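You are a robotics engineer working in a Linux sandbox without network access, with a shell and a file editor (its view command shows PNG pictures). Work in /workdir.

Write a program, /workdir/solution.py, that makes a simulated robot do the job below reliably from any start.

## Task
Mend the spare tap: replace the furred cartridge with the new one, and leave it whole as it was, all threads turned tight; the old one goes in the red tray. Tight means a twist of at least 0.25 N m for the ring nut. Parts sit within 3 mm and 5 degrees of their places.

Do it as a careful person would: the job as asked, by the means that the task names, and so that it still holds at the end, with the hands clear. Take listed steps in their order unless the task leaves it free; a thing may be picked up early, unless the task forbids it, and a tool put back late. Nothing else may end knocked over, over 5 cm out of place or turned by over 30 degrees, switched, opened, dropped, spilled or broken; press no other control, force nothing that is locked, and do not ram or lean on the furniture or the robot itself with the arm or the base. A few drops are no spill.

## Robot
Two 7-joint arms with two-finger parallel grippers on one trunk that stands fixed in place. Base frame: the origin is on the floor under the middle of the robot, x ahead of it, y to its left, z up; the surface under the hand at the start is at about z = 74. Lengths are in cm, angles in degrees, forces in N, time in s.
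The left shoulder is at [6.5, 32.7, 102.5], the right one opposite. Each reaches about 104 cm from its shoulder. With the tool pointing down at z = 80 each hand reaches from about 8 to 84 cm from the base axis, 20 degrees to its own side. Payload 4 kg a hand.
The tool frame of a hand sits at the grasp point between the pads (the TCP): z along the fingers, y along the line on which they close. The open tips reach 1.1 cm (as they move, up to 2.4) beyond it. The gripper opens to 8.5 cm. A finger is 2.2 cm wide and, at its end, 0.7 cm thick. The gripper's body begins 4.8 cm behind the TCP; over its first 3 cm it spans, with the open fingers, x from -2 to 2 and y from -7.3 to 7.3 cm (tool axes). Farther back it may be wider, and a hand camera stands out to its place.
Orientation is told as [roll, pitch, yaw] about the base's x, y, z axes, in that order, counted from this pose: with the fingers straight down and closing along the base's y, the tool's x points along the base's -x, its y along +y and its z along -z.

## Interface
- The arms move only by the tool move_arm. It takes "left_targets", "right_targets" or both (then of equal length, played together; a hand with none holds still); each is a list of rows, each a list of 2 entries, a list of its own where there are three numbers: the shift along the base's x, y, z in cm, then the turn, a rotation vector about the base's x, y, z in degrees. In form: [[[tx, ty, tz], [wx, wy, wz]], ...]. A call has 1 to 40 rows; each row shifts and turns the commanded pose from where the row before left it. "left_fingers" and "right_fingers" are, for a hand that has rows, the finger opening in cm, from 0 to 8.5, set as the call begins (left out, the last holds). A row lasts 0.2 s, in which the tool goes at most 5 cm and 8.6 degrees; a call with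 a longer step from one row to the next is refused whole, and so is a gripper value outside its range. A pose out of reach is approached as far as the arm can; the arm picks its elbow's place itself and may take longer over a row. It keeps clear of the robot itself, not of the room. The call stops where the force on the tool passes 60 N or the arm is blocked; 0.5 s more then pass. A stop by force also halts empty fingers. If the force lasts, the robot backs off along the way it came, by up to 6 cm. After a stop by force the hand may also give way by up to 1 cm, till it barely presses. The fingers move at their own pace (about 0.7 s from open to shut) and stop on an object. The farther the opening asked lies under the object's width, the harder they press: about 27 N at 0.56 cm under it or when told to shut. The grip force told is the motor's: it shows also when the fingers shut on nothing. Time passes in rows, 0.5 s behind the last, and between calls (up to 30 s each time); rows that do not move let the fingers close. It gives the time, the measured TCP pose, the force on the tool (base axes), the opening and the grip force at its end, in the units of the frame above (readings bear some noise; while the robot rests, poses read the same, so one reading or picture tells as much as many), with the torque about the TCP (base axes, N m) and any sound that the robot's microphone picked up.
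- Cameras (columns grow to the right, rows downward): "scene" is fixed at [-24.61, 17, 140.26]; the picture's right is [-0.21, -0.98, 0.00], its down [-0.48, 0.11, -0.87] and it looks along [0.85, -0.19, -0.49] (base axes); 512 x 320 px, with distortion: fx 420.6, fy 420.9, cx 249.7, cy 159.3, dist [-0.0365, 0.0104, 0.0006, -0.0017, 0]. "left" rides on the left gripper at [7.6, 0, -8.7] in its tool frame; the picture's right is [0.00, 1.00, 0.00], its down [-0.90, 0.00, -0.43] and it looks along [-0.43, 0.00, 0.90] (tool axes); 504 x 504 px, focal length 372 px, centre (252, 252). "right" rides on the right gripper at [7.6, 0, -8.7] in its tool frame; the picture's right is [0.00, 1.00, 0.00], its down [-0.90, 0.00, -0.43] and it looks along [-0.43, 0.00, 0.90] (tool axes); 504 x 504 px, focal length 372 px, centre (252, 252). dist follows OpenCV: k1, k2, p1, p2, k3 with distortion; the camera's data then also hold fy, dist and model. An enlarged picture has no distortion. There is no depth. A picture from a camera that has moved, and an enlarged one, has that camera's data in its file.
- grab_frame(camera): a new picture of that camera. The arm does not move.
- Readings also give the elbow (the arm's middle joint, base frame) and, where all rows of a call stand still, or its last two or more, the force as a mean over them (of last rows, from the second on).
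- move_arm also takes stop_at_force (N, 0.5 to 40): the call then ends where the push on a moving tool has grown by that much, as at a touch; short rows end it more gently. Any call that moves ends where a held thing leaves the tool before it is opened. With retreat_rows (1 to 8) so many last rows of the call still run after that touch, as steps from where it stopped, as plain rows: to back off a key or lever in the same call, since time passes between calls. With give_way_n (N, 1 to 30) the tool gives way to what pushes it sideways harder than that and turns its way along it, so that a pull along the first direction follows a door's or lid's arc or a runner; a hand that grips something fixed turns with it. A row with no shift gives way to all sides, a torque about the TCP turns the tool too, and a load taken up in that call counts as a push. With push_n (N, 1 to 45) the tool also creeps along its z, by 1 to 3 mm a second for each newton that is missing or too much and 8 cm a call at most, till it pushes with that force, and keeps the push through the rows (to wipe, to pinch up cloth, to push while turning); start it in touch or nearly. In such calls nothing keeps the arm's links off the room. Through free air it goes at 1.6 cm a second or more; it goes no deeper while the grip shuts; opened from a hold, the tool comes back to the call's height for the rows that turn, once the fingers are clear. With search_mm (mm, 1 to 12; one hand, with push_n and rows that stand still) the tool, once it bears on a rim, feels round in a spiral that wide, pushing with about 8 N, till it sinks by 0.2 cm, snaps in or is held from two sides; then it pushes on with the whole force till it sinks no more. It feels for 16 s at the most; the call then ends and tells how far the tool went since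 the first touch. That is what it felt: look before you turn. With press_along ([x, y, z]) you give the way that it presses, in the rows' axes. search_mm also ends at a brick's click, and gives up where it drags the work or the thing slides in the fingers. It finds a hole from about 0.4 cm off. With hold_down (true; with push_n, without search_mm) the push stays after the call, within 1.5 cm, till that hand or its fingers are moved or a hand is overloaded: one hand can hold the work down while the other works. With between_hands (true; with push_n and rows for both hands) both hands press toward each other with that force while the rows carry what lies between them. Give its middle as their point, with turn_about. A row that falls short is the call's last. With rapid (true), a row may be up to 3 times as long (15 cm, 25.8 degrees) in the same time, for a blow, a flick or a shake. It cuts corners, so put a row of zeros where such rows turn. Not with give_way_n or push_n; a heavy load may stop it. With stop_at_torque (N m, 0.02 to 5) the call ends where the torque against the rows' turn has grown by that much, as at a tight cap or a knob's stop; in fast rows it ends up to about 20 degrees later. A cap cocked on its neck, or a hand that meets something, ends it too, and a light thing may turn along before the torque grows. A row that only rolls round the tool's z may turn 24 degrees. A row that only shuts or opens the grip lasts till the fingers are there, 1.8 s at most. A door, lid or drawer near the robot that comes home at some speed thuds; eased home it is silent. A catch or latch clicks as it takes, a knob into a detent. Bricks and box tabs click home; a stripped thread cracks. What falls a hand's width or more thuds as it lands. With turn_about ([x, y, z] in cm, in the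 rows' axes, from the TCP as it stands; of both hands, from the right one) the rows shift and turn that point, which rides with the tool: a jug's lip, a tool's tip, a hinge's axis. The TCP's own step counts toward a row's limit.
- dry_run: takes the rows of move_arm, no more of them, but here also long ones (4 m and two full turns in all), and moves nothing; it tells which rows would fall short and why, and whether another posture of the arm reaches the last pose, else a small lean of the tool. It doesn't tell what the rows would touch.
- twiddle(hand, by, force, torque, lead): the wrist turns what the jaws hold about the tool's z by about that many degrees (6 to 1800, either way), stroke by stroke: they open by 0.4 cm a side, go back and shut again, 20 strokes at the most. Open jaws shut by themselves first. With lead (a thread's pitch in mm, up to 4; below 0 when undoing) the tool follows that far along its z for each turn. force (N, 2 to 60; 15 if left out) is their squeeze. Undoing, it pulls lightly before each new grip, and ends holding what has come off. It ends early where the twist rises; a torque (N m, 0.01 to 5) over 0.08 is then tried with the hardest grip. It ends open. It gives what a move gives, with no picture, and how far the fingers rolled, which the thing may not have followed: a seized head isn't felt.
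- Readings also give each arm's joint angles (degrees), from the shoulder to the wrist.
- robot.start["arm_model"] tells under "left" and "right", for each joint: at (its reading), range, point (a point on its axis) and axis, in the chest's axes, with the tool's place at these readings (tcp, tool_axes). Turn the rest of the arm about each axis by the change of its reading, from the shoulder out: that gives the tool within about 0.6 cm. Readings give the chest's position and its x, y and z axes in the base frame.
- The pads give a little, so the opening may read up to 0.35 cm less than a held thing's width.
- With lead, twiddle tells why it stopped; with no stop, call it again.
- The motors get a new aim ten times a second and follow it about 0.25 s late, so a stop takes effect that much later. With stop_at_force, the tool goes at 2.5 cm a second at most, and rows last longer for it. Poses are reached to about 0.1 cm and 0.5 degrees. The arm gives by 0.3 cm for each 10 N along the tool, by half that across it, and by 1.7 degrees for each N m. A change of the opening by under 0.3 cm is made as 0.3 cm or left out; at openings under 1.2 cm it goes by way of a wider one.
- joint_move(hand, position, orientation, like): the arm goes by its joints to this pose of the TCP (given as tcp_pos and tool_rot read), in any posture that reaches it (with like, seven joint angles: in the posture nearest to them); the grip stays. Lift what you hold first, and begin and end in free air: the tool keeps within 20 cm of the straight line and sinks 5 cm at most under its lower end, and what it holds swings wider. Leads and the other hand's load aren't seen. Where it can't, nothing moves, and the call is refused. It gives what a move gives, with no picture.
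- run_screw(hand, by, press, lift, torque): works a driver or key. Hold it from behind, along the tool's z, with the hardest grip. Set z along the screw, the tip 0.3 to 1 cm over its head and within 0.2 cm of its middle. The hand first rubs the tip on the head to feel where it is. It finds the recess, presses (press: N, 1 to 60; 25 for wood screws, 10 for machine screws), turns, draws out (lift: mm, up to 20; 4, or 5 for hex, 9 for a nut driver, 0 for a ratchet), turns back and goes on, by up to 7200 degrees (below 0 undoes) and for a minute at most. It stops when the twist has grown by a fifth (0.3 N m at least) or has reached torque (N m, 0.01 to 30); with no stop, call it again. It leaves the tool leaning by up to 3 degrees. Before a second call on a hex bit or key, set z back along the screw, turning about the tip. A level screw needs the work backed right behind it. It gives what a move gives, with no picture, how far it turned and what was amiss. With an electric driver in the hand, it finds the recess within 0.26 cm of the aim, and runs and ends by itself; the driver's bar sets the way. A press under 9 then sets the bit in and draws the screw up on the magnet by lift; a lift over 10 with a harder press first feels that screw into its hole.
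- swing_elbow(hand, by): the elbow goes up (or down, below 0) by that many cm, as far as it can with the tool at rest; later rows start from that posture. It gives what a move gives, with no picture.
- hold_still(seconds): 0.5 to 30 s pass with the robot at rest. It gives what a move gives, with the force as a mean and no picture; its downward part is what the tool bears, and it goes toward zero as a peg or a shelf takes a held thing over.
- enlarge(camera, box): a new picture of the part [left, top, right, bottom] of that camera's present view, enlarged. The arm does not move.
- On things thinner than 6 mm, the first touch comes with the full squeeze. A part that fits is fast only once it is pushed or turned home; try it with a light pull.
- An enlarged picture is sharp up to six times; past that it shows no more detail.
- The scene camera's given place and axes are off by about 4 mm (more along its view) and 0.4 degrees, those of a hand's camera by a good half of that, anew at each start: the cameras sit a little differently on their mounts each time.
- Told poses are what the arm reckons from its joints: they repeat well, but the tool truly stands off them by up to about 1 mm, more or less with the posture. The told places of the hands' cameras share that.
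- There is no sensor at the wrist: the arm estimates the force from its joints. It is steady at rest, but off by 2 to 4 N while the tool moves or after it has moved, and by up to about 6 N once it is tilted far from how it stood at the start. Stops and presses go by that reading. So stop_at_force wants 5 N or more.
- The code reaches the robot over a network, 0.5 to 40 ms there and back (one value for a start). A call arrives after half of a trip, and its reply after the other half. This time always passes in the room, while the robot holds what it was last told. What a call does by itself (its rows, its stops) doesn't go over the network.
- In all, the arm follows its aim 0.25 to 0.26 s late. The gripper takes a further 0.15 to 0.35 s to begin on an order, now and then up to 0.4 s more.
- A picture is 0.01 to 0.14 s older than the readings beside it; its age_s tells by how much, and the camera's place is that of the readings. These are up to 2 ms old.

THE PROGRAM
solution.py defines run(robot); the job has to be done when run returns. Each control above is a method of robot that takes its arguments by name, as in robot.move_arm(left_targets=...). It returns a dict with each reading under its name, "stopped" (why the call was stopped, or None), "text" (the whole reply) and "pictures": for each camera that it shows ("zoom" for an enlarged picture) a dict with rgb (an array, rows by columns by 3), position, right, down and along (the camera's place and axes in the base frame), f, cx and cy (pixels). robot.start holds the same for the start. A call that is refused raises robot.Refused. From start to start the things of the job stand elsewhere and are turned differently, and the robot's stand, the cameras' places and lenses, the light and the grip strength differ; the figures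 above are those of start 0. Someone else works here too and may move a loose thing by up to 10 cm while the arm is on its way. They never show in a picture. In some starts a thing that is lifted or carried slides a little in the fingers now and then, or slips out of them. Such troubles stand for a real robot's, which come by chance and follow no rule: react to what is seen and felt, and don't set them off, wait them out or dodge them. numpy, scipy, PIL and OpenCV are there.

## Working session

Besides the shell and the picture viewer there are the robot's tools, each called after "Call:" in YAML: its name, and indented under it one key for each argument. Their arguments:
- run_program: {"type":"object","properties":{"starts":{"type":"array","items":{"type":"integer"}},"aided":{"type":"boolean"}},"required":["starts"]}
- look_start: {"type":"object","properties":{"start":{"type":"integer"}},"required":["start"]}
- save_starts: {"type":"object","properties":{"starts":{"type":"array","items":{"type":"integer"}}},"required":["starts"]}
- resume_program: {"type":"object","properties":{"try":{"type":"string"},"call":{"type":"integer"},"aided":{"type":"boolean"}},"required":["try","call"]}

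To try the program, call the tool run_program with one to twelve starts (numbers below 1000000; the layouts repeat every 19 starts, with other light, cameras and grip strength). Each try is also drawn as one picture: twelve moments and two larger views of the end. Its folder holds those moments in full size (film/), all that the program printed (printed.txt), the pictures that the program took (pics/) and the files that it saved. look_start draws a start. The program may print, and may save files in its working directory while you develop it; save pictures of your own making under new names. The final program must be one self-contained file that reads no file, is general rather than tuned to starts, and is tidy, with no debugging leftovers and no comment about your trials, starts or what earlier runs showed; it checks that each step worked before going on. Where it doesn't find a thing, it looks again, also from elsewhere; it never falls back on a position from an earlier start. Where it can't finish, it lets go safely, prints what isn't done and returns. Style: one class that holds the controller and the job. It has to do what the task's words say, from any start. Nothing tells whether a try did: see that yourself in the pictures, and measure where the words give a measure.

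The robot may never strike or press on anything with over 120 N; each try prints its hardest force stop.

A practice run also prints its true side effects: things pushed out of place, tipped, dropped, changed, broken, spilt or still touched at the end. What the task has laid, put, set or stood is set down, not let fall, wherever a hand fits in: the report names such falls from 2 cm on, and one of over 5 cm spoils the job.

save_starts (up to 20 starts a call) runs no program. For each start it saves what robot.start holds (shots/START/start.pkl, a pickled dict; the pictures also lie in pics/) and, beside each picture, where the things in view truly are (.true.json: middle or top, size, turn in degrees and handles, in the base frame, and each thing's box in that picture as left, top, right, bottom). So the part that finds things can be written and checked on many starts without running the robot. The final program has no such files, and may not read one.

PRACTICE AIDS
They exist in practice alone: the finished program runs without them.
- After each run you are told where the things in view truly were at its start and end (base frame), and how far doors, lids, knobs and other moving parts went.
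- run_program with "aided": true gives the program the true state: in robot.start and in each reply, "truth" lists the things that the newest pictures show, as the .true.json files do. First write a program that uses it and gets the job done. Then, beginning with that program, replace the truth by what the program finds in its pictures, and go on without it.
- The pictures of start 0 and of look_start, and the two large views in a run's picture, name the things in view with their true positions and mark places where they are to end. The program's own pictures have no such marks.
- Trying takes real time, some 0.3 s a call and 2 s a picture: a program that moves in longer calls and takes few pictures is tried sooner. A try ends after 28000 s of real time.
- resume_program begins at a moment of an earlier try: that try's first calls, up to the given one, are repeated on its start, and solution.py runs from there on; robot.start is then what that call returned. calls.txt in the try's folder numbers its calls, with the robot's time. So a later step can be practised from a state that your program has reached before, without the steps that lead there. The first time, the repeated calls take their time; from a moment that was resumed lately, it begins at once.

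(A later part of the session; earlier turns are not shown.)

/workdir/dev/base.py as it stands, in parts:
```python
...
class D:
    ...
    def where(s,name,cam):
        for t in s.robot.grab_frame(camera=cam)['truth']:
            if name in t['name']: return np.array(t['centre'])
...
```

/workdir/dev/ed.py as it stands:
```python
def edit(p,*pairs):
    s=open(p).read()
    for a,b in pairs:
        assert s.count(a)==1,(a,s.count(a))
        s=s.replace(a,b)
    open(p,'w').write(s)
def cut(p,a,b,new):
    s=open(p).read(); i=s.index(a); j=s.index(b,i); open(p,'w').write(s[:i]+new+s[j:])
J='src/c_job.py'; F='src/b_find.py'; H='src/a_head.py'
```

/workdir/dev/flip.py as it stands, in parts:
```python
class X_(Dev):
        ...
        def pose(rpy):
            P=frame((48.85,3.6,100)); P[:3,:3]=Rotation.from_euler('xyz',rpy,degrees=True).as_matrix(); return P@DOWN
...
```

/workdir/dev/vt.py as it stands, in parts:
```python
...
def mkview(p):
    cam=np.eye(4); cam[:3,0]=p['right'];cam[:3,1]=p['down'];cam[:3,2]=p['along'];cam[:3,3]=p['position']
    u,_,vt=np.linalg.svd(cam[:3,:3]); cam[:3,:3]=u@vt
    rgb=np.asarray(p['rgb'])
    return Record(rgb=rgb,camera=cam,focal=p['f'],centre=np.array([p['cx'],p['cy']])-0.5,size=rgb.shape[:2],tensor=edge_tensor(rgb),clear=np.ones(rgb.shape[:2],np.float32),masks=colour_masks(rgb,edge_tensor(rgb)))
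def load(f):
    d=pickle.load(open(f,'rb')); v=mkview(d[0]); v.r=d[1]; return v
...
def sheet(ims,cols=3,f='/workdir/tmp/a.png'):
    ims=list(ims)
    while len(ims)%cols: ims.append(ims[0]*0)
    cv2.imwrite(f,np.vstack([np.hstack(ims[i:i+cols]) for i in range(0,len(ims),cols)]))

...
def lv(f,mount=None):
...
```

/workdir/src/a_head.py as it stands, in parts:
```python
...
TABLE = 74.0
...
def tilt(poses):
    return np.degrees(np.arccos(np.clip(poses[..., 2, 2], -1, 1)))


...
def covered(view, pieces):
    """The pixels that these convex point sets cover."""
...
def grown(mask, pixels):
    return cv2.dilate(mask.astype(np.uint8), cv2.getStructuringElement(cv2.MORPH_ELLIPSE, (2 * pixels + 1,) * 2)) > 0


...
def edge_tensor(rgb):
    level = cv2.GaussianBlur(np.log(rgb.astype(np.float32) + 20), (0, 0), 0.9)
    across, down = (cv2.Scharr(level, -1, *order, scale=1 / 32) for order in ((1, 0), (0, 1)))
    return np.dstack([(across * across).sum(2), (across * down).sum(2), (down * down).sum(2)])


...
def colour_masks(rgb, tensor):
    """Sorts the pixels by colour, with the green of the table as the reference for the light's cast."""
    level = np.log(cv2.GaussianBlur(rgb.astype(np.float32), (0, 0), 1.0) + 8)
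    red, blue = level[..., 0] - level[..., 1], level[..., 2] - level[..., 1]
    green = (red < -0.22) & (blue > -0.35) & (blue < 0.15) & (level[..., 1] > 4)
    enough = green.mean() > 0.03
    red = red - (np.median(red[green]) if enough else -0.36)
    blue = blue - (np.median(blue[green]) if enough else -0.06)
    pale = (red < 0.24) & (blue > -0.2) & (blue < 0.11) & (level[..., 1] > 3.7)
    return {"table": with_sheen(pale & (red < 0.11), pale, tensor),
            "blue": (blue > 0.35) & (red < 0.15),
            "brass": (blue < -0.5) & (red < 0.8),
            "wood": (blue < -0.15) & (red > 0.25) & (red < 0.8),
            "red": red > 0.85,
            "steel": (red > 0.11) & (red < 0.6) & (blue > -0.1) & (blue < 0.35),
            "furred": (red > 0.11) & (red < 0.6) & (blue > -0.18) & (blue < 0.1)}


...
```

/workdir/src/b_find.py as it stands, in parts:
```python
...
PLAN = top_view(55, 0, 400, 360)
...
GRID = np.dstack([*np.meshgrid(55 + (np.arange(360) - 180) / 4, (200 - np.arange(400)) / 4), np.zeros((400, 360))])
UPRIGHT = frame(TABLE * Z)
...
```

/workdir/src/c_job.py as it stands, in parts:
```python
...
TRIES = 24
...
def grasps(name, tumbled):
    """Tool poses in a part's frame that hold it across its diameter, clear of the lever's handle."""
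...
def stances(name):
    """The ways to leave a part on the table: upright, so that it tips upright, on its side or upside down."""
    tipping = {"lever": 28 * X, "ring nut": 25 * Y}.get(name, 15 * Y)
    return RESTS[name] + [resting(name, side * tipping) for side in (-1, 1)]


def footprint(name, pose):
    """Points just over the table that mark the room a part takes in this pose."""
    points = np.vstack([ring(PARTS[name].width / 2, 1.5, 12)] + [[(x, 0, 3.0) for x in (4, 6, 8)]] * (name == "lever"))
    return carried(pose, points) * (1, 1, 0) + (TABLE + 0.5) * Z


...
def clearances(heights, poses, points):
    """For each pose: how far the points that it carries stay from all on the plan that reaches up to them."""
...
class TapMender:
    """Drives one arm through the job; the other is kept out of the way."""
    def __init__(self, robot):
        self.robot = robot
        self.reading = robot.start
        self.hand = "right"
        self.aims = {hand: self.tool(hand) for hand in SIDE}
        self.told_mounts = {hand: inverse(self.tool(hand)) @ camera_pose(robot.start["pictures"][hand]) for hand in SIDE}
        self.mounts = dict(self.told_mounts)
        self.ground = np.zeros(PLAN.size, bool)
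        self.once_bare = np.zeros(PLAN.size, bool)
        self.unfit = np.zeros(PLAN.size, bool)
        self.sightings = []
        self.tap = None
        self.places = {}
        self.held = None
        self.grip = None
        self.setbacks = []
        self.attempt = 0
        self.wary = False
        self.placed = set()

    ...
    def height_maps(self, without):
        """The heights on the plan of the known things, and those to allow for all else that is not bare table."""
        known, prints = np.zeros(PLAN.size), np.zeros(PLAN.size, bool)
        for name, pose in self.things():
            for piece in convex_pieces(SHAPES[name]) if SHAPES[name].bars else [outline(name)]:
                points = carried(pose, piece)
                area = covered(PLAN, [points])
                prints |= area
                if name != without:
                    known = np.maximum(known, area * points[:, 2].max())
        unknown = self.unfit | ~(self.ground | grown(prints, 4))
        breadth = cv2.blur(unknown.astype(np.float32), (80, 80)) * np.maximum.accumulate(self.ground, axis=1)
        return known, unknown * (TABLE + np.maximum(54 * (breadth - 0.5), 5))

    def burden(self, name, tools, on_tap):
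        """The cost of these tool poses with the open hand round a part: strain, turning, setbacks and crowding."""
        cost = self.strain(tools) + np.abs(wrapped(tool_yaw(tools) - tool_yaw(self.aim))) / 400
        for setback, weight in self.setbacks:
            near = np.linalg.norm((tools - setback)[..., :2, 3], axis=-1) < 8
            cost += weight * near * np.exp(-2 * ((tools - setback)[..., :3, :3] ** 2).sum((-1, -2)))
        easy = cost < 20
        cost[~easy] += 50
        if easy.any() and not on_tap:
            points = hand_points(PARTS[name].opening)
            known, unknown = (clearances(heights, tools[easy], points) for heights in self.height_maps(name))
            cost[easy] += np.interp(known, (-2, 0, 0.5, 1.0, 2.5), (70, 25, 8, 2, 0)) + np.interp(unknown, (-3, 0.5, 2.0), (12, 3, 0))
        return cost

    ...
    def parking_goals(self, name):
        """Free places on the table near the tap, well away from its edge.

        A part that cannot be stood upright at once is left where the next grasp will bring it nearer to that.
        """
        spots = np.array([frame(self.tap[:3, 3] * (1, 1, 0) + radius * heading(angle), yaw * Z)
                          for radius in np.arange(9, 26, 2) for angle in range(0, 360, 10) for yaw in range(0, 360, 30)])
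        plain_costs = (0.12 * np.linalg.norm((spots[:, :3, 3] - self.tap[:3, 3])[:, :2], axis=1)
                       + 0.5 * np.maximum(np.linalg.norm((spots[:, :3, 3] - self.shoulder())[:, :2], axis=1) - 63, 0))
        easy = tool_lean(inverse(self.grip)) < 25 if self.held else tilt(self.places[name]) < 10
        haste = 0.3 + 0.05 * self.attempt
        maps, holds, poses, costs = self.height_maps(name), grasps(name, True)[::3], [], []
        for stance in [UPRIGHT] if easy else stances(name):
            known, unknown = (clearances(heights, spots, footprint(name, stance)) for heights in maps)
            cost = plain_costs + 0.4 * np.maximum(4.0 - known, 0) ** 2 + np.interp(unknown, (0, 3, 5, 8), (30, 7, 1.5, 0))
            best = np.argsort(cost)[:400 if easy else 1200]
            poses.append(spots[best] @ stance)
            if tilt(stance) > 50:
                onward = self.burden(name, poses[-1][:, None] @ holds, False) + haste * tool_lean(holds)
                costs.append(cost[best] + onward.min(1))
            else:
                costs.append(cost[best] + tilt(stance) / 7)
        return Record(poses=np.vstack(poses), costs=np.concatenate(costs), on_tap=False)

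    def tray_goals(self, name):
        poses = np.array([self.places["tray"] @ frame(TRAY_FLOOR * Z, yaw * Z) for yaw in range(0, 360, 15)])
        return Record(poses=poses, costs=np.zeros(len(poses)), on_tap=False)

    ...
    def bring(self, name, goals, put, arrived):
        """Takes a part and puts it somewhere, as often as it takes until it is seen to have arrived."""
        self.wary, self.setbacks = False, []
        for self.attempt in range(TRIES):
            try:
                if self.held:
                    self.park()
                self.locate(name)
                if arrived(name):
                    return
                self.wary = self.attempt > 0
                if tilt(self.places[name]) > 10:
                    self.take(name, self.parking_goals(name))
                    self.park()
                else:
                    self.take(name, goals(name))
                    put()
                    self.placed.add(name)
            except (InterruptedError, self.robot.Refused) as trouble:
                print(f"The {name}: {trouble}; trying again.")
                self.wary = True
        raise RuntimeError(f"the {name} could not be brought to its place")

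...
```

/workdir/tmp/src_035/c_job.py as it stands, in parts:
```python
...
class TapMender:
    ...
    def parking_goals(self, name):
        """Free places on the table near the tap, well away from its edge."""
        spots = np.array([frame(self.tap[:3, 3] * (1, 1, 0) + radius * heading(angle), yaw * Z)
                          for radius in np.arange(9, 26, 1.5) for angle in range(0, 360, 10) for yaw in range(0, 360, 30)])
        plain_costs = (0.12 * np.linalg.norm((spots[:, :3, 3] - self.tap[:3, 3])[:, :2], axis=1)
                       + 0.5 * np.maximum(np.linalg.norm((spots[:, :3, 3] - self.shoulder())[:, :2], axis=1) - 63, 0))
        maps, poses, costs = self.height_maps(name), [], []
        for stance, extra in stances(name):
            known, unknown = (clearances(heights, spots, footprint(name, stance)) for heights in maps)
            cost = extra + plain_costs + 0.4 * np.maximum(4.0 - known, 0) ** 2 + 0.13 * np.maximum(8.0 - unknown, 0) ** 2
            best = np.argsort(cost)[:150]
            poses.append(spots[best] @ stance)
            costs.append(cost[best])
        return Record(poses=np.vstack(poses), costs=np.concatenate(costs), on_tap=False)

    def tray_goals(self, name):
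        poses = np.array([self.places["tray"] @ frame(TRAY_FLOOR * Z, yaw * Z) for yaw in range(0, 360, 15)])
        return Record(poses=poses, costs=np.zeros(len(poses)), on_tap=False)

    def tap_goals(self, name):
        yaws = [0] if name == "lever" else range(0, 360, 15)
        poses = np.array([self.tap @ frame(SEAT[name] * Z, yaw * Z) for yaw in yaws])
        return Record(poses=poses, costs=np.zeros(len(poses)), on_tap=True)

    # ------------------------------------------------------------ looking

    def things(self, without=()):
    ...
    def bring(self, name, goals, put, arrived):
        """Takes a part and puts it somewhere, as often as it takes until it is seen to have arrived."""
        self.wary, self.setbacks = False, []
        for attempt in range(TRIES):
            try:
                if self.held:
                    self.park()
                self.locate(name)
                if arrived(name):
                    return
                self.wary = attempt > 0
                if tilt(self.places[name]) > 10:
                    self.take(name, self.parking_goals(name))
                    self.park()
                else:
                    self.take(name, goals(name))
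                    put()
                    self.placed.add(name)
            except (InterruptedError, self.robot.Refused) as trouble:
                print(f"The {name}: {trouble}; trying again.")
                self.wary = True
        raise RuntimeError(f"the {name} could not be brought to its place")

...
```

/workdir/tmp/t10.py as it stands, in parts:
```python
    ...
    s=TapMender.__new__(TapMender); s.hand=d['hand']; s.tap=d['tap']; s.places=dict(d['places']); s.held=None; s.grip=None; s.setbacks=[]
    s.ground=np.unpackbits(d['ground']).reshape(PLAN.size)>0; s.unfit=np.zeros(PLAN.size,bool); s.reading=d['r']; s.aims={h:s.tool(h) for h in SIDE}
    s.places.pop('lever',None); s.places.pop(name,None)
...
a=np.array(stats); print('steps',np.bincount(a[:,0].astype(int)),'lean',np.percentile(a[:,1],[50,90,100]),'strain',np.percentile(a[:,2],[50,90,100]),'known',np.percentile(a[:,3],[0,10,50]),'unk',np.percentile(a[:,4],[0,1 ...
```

```bash
cd /workdir && cat > tmp/e.py <<'E'
exec(open('dev/ed.py').read())
cut(J,'''        haste = 0.3''','    def tray_goals','''        maps, poses, costs = self.height_maps(name), [], []
        for stance in [UPRIGHT] if easy else stances(name):
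            known, unknown = (clearances(heights, spots, footprint(name, stance)) for heights in maps)
            cost = plain_costs + 0.4 * np.maximum(4.0 - known, 0) ** 2 + np.interp(unknown, (0, 3, 5, 8), (30, 7, 1.5, 0))
            best = np.argsort(cost)[:400 if easy else 1000]
            poses.append(spots[best] @ stance)
            costs.append(cost[best])
        poses, costs = np.vstack(poses), np.concatenate(costs)
        return Record(poses=poses, costs=costs if easy else self.righting_costs(name, poses, costs), on_tap=False)

    def righting_costs(self, name, poses, costs):
        """Adds to the costs of these poses that of the cheapest chain of regrasps from there to an upright pose."""
        burdens, upright = self.burden(name, poses[:, None] @ grasps(name, True)[::3], False), tilt(poses) < 50
        totals = np.where(upright, costs + tilt(poses) / 7, np.inf)
        for _ in range(3):
            onward = (burdens + totals[:, None]).min(0)
            totals = np.where(upright, totals, costs + 8 + (burdens + onward).min(1))
        return totals

''')
edit(J,('''        """Free places on the table near the tap, well away from its edge.

        A part that cannot be stood upright at once is left where the next grasp will bring it nearer to that.
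        """''','''        """Free places on the table near the tap, well away from its edge; for a tumbled part, in any stance."""'''),
('        self.attempt = 0\n',''),('for self.attempt in range(TRIES)','for attempt in range(TRIES)'),('self.wary = self.attempt > 0','self.wary = attempt > 0'))
E
python3 tmp/e.py
(K=0 A=0 OMP_NUM_THREADS=1 timeout 570 python3 tmp/t10.py src lever 20 v > tmp/o1.txt 2>&1 & K=1 A=0 OMP_NUM_THREADS=1 timeout 570 python3 tmp/t10.py src lever 20 v > tmp/o2.txt 2>&1; wait); cat tmp/o1.txt tmp/o2.txt | sed 's/_start/ /; s/ tw[-0-9]*//g'
```

```text
033 40 l [ 58.6 -17.3] tilt 173: [61 s15 k3.4 u1.0] [-30 s3 k2.1 u3.5] ->90 [21 s2 k4.0 u2.3] [-42 s5 k2.8 u1.3] ->28
035 60 l [54.7 -8.6] tilt 173: [-7 s1 k2.7 u2.1] [-7 s1 k5.8 u1.2] ->173 [-41 s4 k2.3 u2.6] [50 s7 k2.7 u4.5] ->90 [21 s2 k3.8 u3.0] [-42 s5 k2.8 u1.4] ->28
035 56 r [31.6  0.1] tilt 173: [-31 s3 k1.8 u2.1] [60 s13 k2.8 u2.4] ->90 [-20 s2 k7.9 u2.5] [42 s4 k1.6 u2.8] ->28
035 45 r [55.6 -7.9] tilt 173: [-7 s1 k2.6 u4.7] [-7 s1 k5.6 u4.6] ->173 [41 s3 k5.5 u6.8] [-50 s6 k2.3 u2.1] ->90 [25 s2 k3.2 u5.4] [-42 s4 k2.1 u4.6] ->28
033 53 r [43.5  1.6] tilt 90: [25 s3 k1.6 u1.2] [25 s2 k3.4 u5.3] ->90 [-25 s2 k3.2 u5.6] [42 s4 k4.9 u4.7] ->28
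035 62 l [ 52.7 -17.2] tilt 173: [50 s13 k4.0 u0.5] [-41 s3 k3.3 u2.9] ->90 [20 s2 k3.5 u1.2] [-42 s4 k3.5 u-2.6] ->28
035 58 l [65.2 17.9] tilt 173: [7 s1 k9.8 u3.7] [7 s1 k10.2 u2.3] ->173 [50 s6 k1.3 u2.1] [-41 s3 k1.3 u3.9] ->90 [21 s2 k7.2 u4.6] [21 s2 k2.9 u6.8] ->90 [-21 s2 k2.9 u4.9] [42 s4 k4.0 u3.5] ->28
035 51 r [ 48.4 -23.2] tilt 173: [-31 s3 k6.9 u1.2] [60 s14 k1.3 u0.2] ->90 [-20 s2 k5.0 u3.0] [42 s4 k3.3 u1.3] ->28
034 49 r [63.2 -8.9] tilt 173: [7 s1 k1.1 u5.1] [7 s1 k3.3 u3.3] ->173 [50 s6 k2.9 u6.9] [-41 s3 k1.3 u5.1] ->90 [-21 s2 k2.8 u4.5] [42 s4 k2.4 u5.4] ->28
033 40 l [48.  15.6] tilt 173: [41 s14 k2.9 u1.9] [-50 s6 k2.3 u-0.2] ->90 [-25 s2 k4.2 u2.5] [42 s9 k2.2 u1.4] ->28
steps [0 0 6 3 1] lean [50.4 60.4 61.2] strain [ 9.8 14.4 14.7] known [1.1 1.3 1.9] unk [-2.6 -0.5  1.2] t 35.10571894645691
035 47 r [57.9 11.3] tilt 173: [41 s10 k5.6 u2.7] [-50 s6 k0.9 u0.2] ->90 [-21 s2 k1.6 u2.6] [42 s3 k2.6 u2.1] ->28
034 44 r [40.2 -8.1] tilt 90: [-8 s1 k1.2 u2.5] [-8 s1 k2.9 u3.0] ->90 [-20 s2 k2.7 u2.7] [42 s4 k4.5 u2.1] ->28
035 63 r [61.6 -3.9] tilt 90: [-20 s2 k0.5 u4.6] [42 s4 k4.5 u2.1] ->28
035 59 l [39.3 -0.2] tilt 173: [7 s1 k2.5 u2.4] [7 s2 k3.6 u2.5] ->173 [-41 s4 k3.2 u1.4] [50 s6 k3.8 u1.2] ->90 [-25 s2 k5.5 u3.5] [42 s4 k3.0 u0.2] ->28
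035 55 r [ 55.2 -19.2] tilt 173: [12 s1 k7.2 u2.3] [12 s1 k5.1 u1.5] ->173 [51 s6 k1.3 u-0.5] [-40 s3 k1.3 u1.6] ->90 [-21 s2 k1.6 u1.6] [42 s8 k3.6 u-0.7] ->28
034 53 r [33.4 -7.8] tilt 173: [49 s11 k3.8 u-0.3] [-43 s4 k2.6 u3.1] ->90 [-20 s2 k2.5 u3.9] [42 s4 k2.3 u5.8] ->28
033 43 l [ 50.6 -16.4] tilt 173: [49 s14 k3.5 u2.1] [-43 s4 k1.0 u2.3] ->90 [21 s2 k1.4 u2.2] [-42 s4 k4.8 u-1.9] ->28
035 61 l [30.2 13.8] tilt 173: [-11 s1 k2.5 u1.8] [-11 s1 k2.4 u6.8] ->173 [-49 s5 k3.3 u1.1] [43 s4 k6.1 u3.5] ->90 [-25 s3 k5.5 u4.4] [42 s5 k6.7 u3.1] ->28
035 57 l [37.7  8.3] tilt 173: [-7 s1 k1.0 u1.9] [-7 s1 k3.3 u4.3] ->173 [51 s6 k3.4 u2.1] [-40 s4 k3.6 u3.3] ->90 [20 s2 k7.4 u3.2] [-42 s4 k2.2 u0.2] ->28
035 47 r [43.1 14.8] tilt 173: [51 s6 k2.2 u-0.9] [-40 s3 k0.8 u4.0] ->90 [-21 s2 k4.0 u5.0] [42 s4 k2.6 u2.1] ->28
steps [0 1 5 4] lean [49.7 51.3 51.3] strain [ 6.4 10.9 14.2] known [0.5 0.7 1.1] unk [-1.9 -1.   0.2] t 33.8237363576889
```

```bash
cd /workdir && cat > tmp/e.py <<'E'
exec(open('dev/ed.py').read())
edit(J,('''        return known, unknown * (TABLE + np.maximum(54 * (breadth - 0.5), 5))''',
'''        on_table = grown(covered(PLAN, [GRID[self.once_bare]]), 4)
        return known, unknown * (TABLE + np.maximum(54 * (breadth - 0.5), np.where(on_table, 5, 1)))'''),
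('np.interp(unknown, (-3, 0.5, 2.0), (12, 3, 0))','np.interp(unknown, (-2, 0, 0.5, 2), (25, 10, 4, 0))'),
('''cost[easy] += np.interp(known, (-2, 0, 0.5, 1.0, 2.5), (70, 25, 8, 2, 0)) + ''','''cost[easy] += np.interp(known, (-2, 0, 0.5, 1, 2.5), (70, 25, 8, 2, 0))
            cost[easy] += '''))
edit('tmp/t10.py',("s.unfit=","s.once_bare=s.ground.copy(); s.unfit="))
E
python3 tmp/e.py
cat > tmp/p.py <<'E'
import sys,pickle,glob
exec(''.join(open(f'/workdir/src/{f}.py').read() for f in('a_head','b_find','c_job')))
ims=[]
for run in sorted(glob.glob('/workdir/runs/039_start*'))+['/workdir/runs/038_start62']:
    n=min(12,len(glob.glob(run+'/v*.pkl')))
    ob=np.zeros(PLAN.size,bool)
    for i in range(1,n+1):
        d=pickle.load(open(run+f'/v{i:02d}.pkl','rb')); g=np.unpackbits(d['ground']).reshape(PLAN.size)>0; ob|=g
    s=TapMender.__new__(TapMender); s.hand=d['hand']; s.tap=d['tap']; s.places=dict(d['places']); s.held=None; s.ground=g; s.once_bare=ob; s.unfit=np.zeros(PLAN.size,bool)
    k,u=s.height_maps('lever')
    f=lambda h:np.where(h>0,np.clip(40+(h-TABLE)*14,0,255),0).astype(np.uint8)
    ims.append(np.dstack([f(u),g.astype(np.uint8)*90,f(k)]))
cv2.imwrite('/workdir/tmp/a.png',np.vstack([np.hstack(ims[:3]),np.hstack(ims[3:6])]))
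E
python3 tmp/p.py
```

```text
(no output)
```

View /workdir/tmp/a.png

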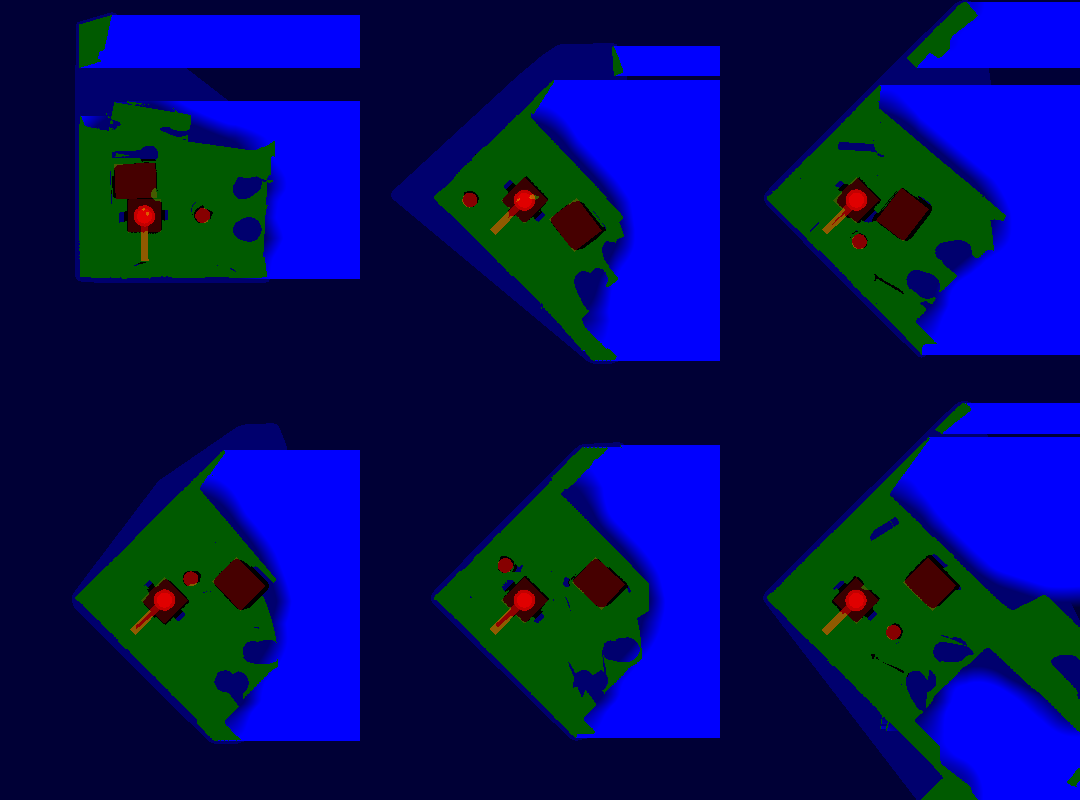

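```bash
cd /workdir && cat > tmp/p.py <<'E'
exec(open('/workdir/dev/vt.py').read())
ims=[]
for n in [1,2,4,7,8,11]:
    v=lv(f'/workdir/runs/039_start47/v{n:02d}.pkl'); im=v.rgb[...,::-1].copy(); m=v.masks['table']; im[m]=(im[m]*0.6+np.array([0,0,100])).astype(np.uint8); ims.append(cv2.resize(im,(400,400)))
    level = np.log(cv2.GaussianBlur(v.rgb.astype(np.float32), (0, 0), 1.0) + 8)
    red, blue = level[..., 0] - level[..., 1], level[..., 2] - level[..., 1]
    green = (red < -0.22) & (blue > -0.35) & (blue < 0.15) & (level[..., 1] > 4)
    br=level[...,1]>5.25
    print(n,green.mean().round(2),np.median(red[green]).round(2),np.median(blue[green]).round(2),np.median(level[...,1][green]).round(2),'bright',br.mean().round(2),np.percentile(red[br],[10,50,90]),np.percentile(blue[br],[10,50,90]))
sheet(ims)
E
python3 tmp/p.py
```

```text
1 0.29 -0.33 -0.08 4.8 bright 0.0 [-0.08 -0.05  0.01] [-0.02 -0.    0.01]
2 0.28 -0.38 -0.07 4.9 bright 0.0 [-0.19 -0.15 -0.14] [0.01 0.02 0.04]
4 0.49 -0.36 -0.06 4.95 bright 0.01 [-0.13 -0.03 -0.  ] [-0.    0.    0.02]
7 0.44 -0.36 -0.07 4.87 bright 0.09 [-0.17 -0.15 -0.14] [0.   0.01 0.02]
8 0.46 -0.36 -0.06 4.93 bright 0.1 [-0.17 -0.15 -0.14] [0.   0.01 0.02]
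11 0.44 -0.36 -0.08 4.84 bright 0.0 [-0.19 -0.16 -0.01] [0.   0.04 0.05]
```

View /workdir/tmp/a.png

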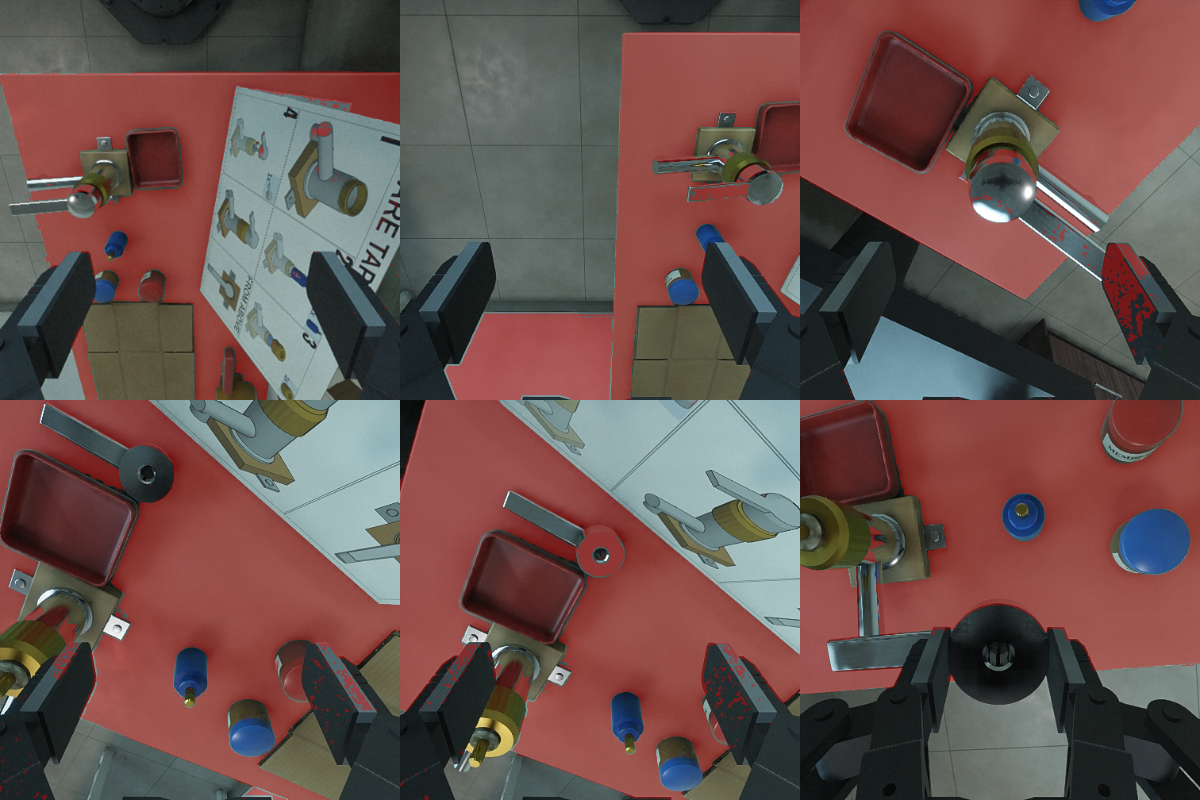

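```bash
cd /workdir && sed -i 's/for n in \[1,2,4,7,8,11\]/for n in [3,5,6,9,10,12]/; s/,np.percentile(red\[br\],\[10,50,90\]),np.percentile(blue\[br\],\[10,50,90\])//' tmp/p.py && python3 tmp/p.py
```

```text
3 0.5 -0.37 -0.07 4.84 bright 0.0
5 0.52 -0.38 -0.07 4.85 bright 0.01
6 0.51 -0.37 -0.06 4.82 bright 0.0
9 0.49 -0.34 -0.03 4.79 bright 0.0
10 0.54 -0.29 -0.01 4.77 bright 0.0
12 0.59 -0.37 -0.08 4.7 bright 0.0
```

View /workdir/tmp/a.png

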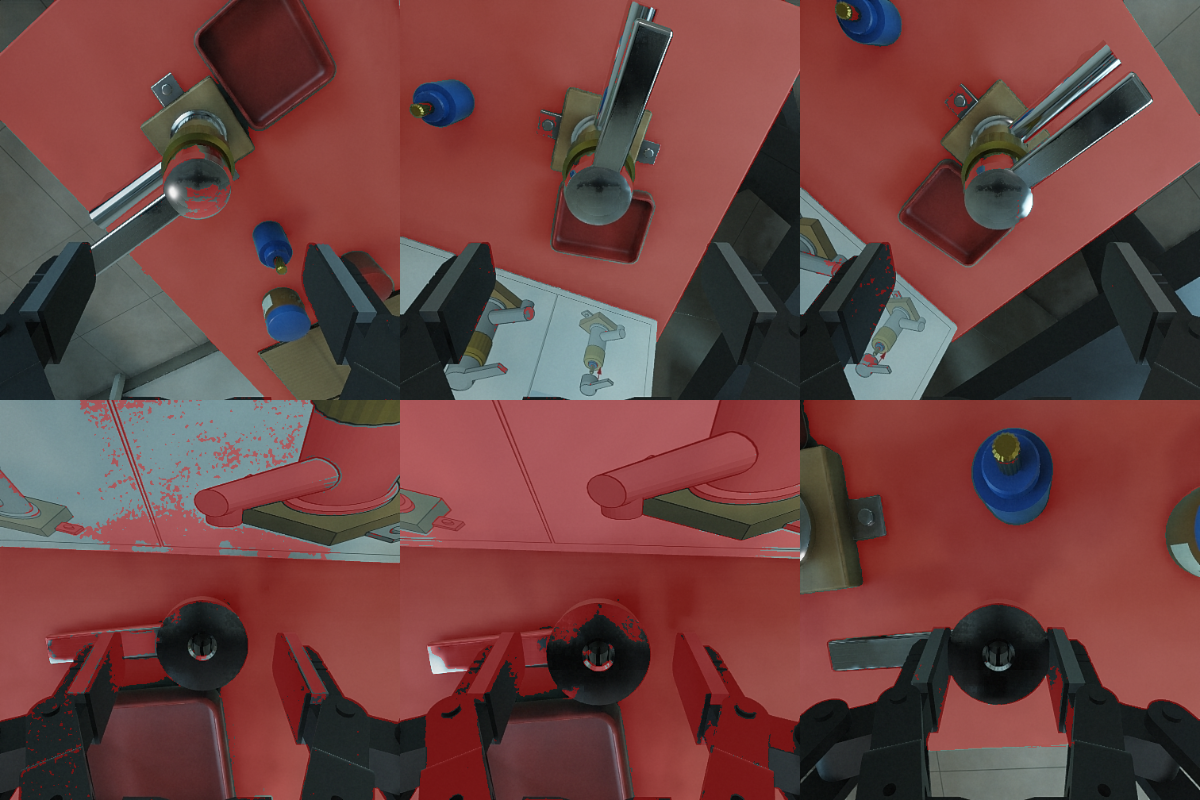

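```bash
cd /workdir && cat > tmp/e.py <<'E'
exec(open('dev/ed.py').read())
edit(F if False else H,('''    red = red - (np.median(red[green]) if enough else -0.36)
''','''    if enough:
        green &= red < np.percentile(red[green], 15) + 0.09
    red = red - (np.median(red[green]) if enough else -0.36)
'''))
E
cp src/a_head.py tmp/a_old.py; python3 tmp/e.py
cat > tmp/p.py <<'E'
exec(open('/workdir/dev/vt.py').read())
old={}; exec(open('/workdir/tmp/a_old.py').read(),old)
fs=sorted(glob.glob('/workdir/runs/03[3-9]_start*/v*.png')); print(len(fs)); rng=np.random.default_rng(0)
fs=[fs[i] for i in rng.choice(len(fs),700,replace=False)]+['/workdir/runs/039_start47/v10.png']
res=[]
for f in fs:
    rgb=cv2.imread(f)[...,::-1].copy(); t=edge_tensor(rgb); a=old['colour_masks'](rgb,t)['table']; b=colour_masks(rgb,t)['table']
    res.append(((a!=b).mean(),f,a,b))
res.sort(key=lambda r:-r[0]); print(np.percentile([r[0] for r in res],[50,90,97,99])*100)
ims=[]
for d,f,a,b in res[:12]:
    im=cv2.imread(f); im[a&~b]=(im[a&~b]*0.6+np.array([0,0,100])).astype(np.uint8); im[b&~a]=(255,0,0); ims.append(cv2.resize(im,(330,330))); print(f[14:],round(d,2),end='; ')
sheet(ims,4)
E
python3 tmp/p.py
```

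```text
1588
[ 0.34  2.39  5.27 15.21]
036_start47/v17.png 0.58; 038_start45/v29.png 0.48; 036_start60/v40.png 0.48; 039_start47/v10.png 0.45; 039_start47/v10.png 0.45; 036_start60/v45.png 0.36; 035_start55/v43.png 0.19; 037_start40/v20.png 0.15; 036_start60/v23.png 0.14; 036_start47/v22.png 0.11; 039_start60/v26.png 0.1; 037_start55/v20.png 0.09; 
```

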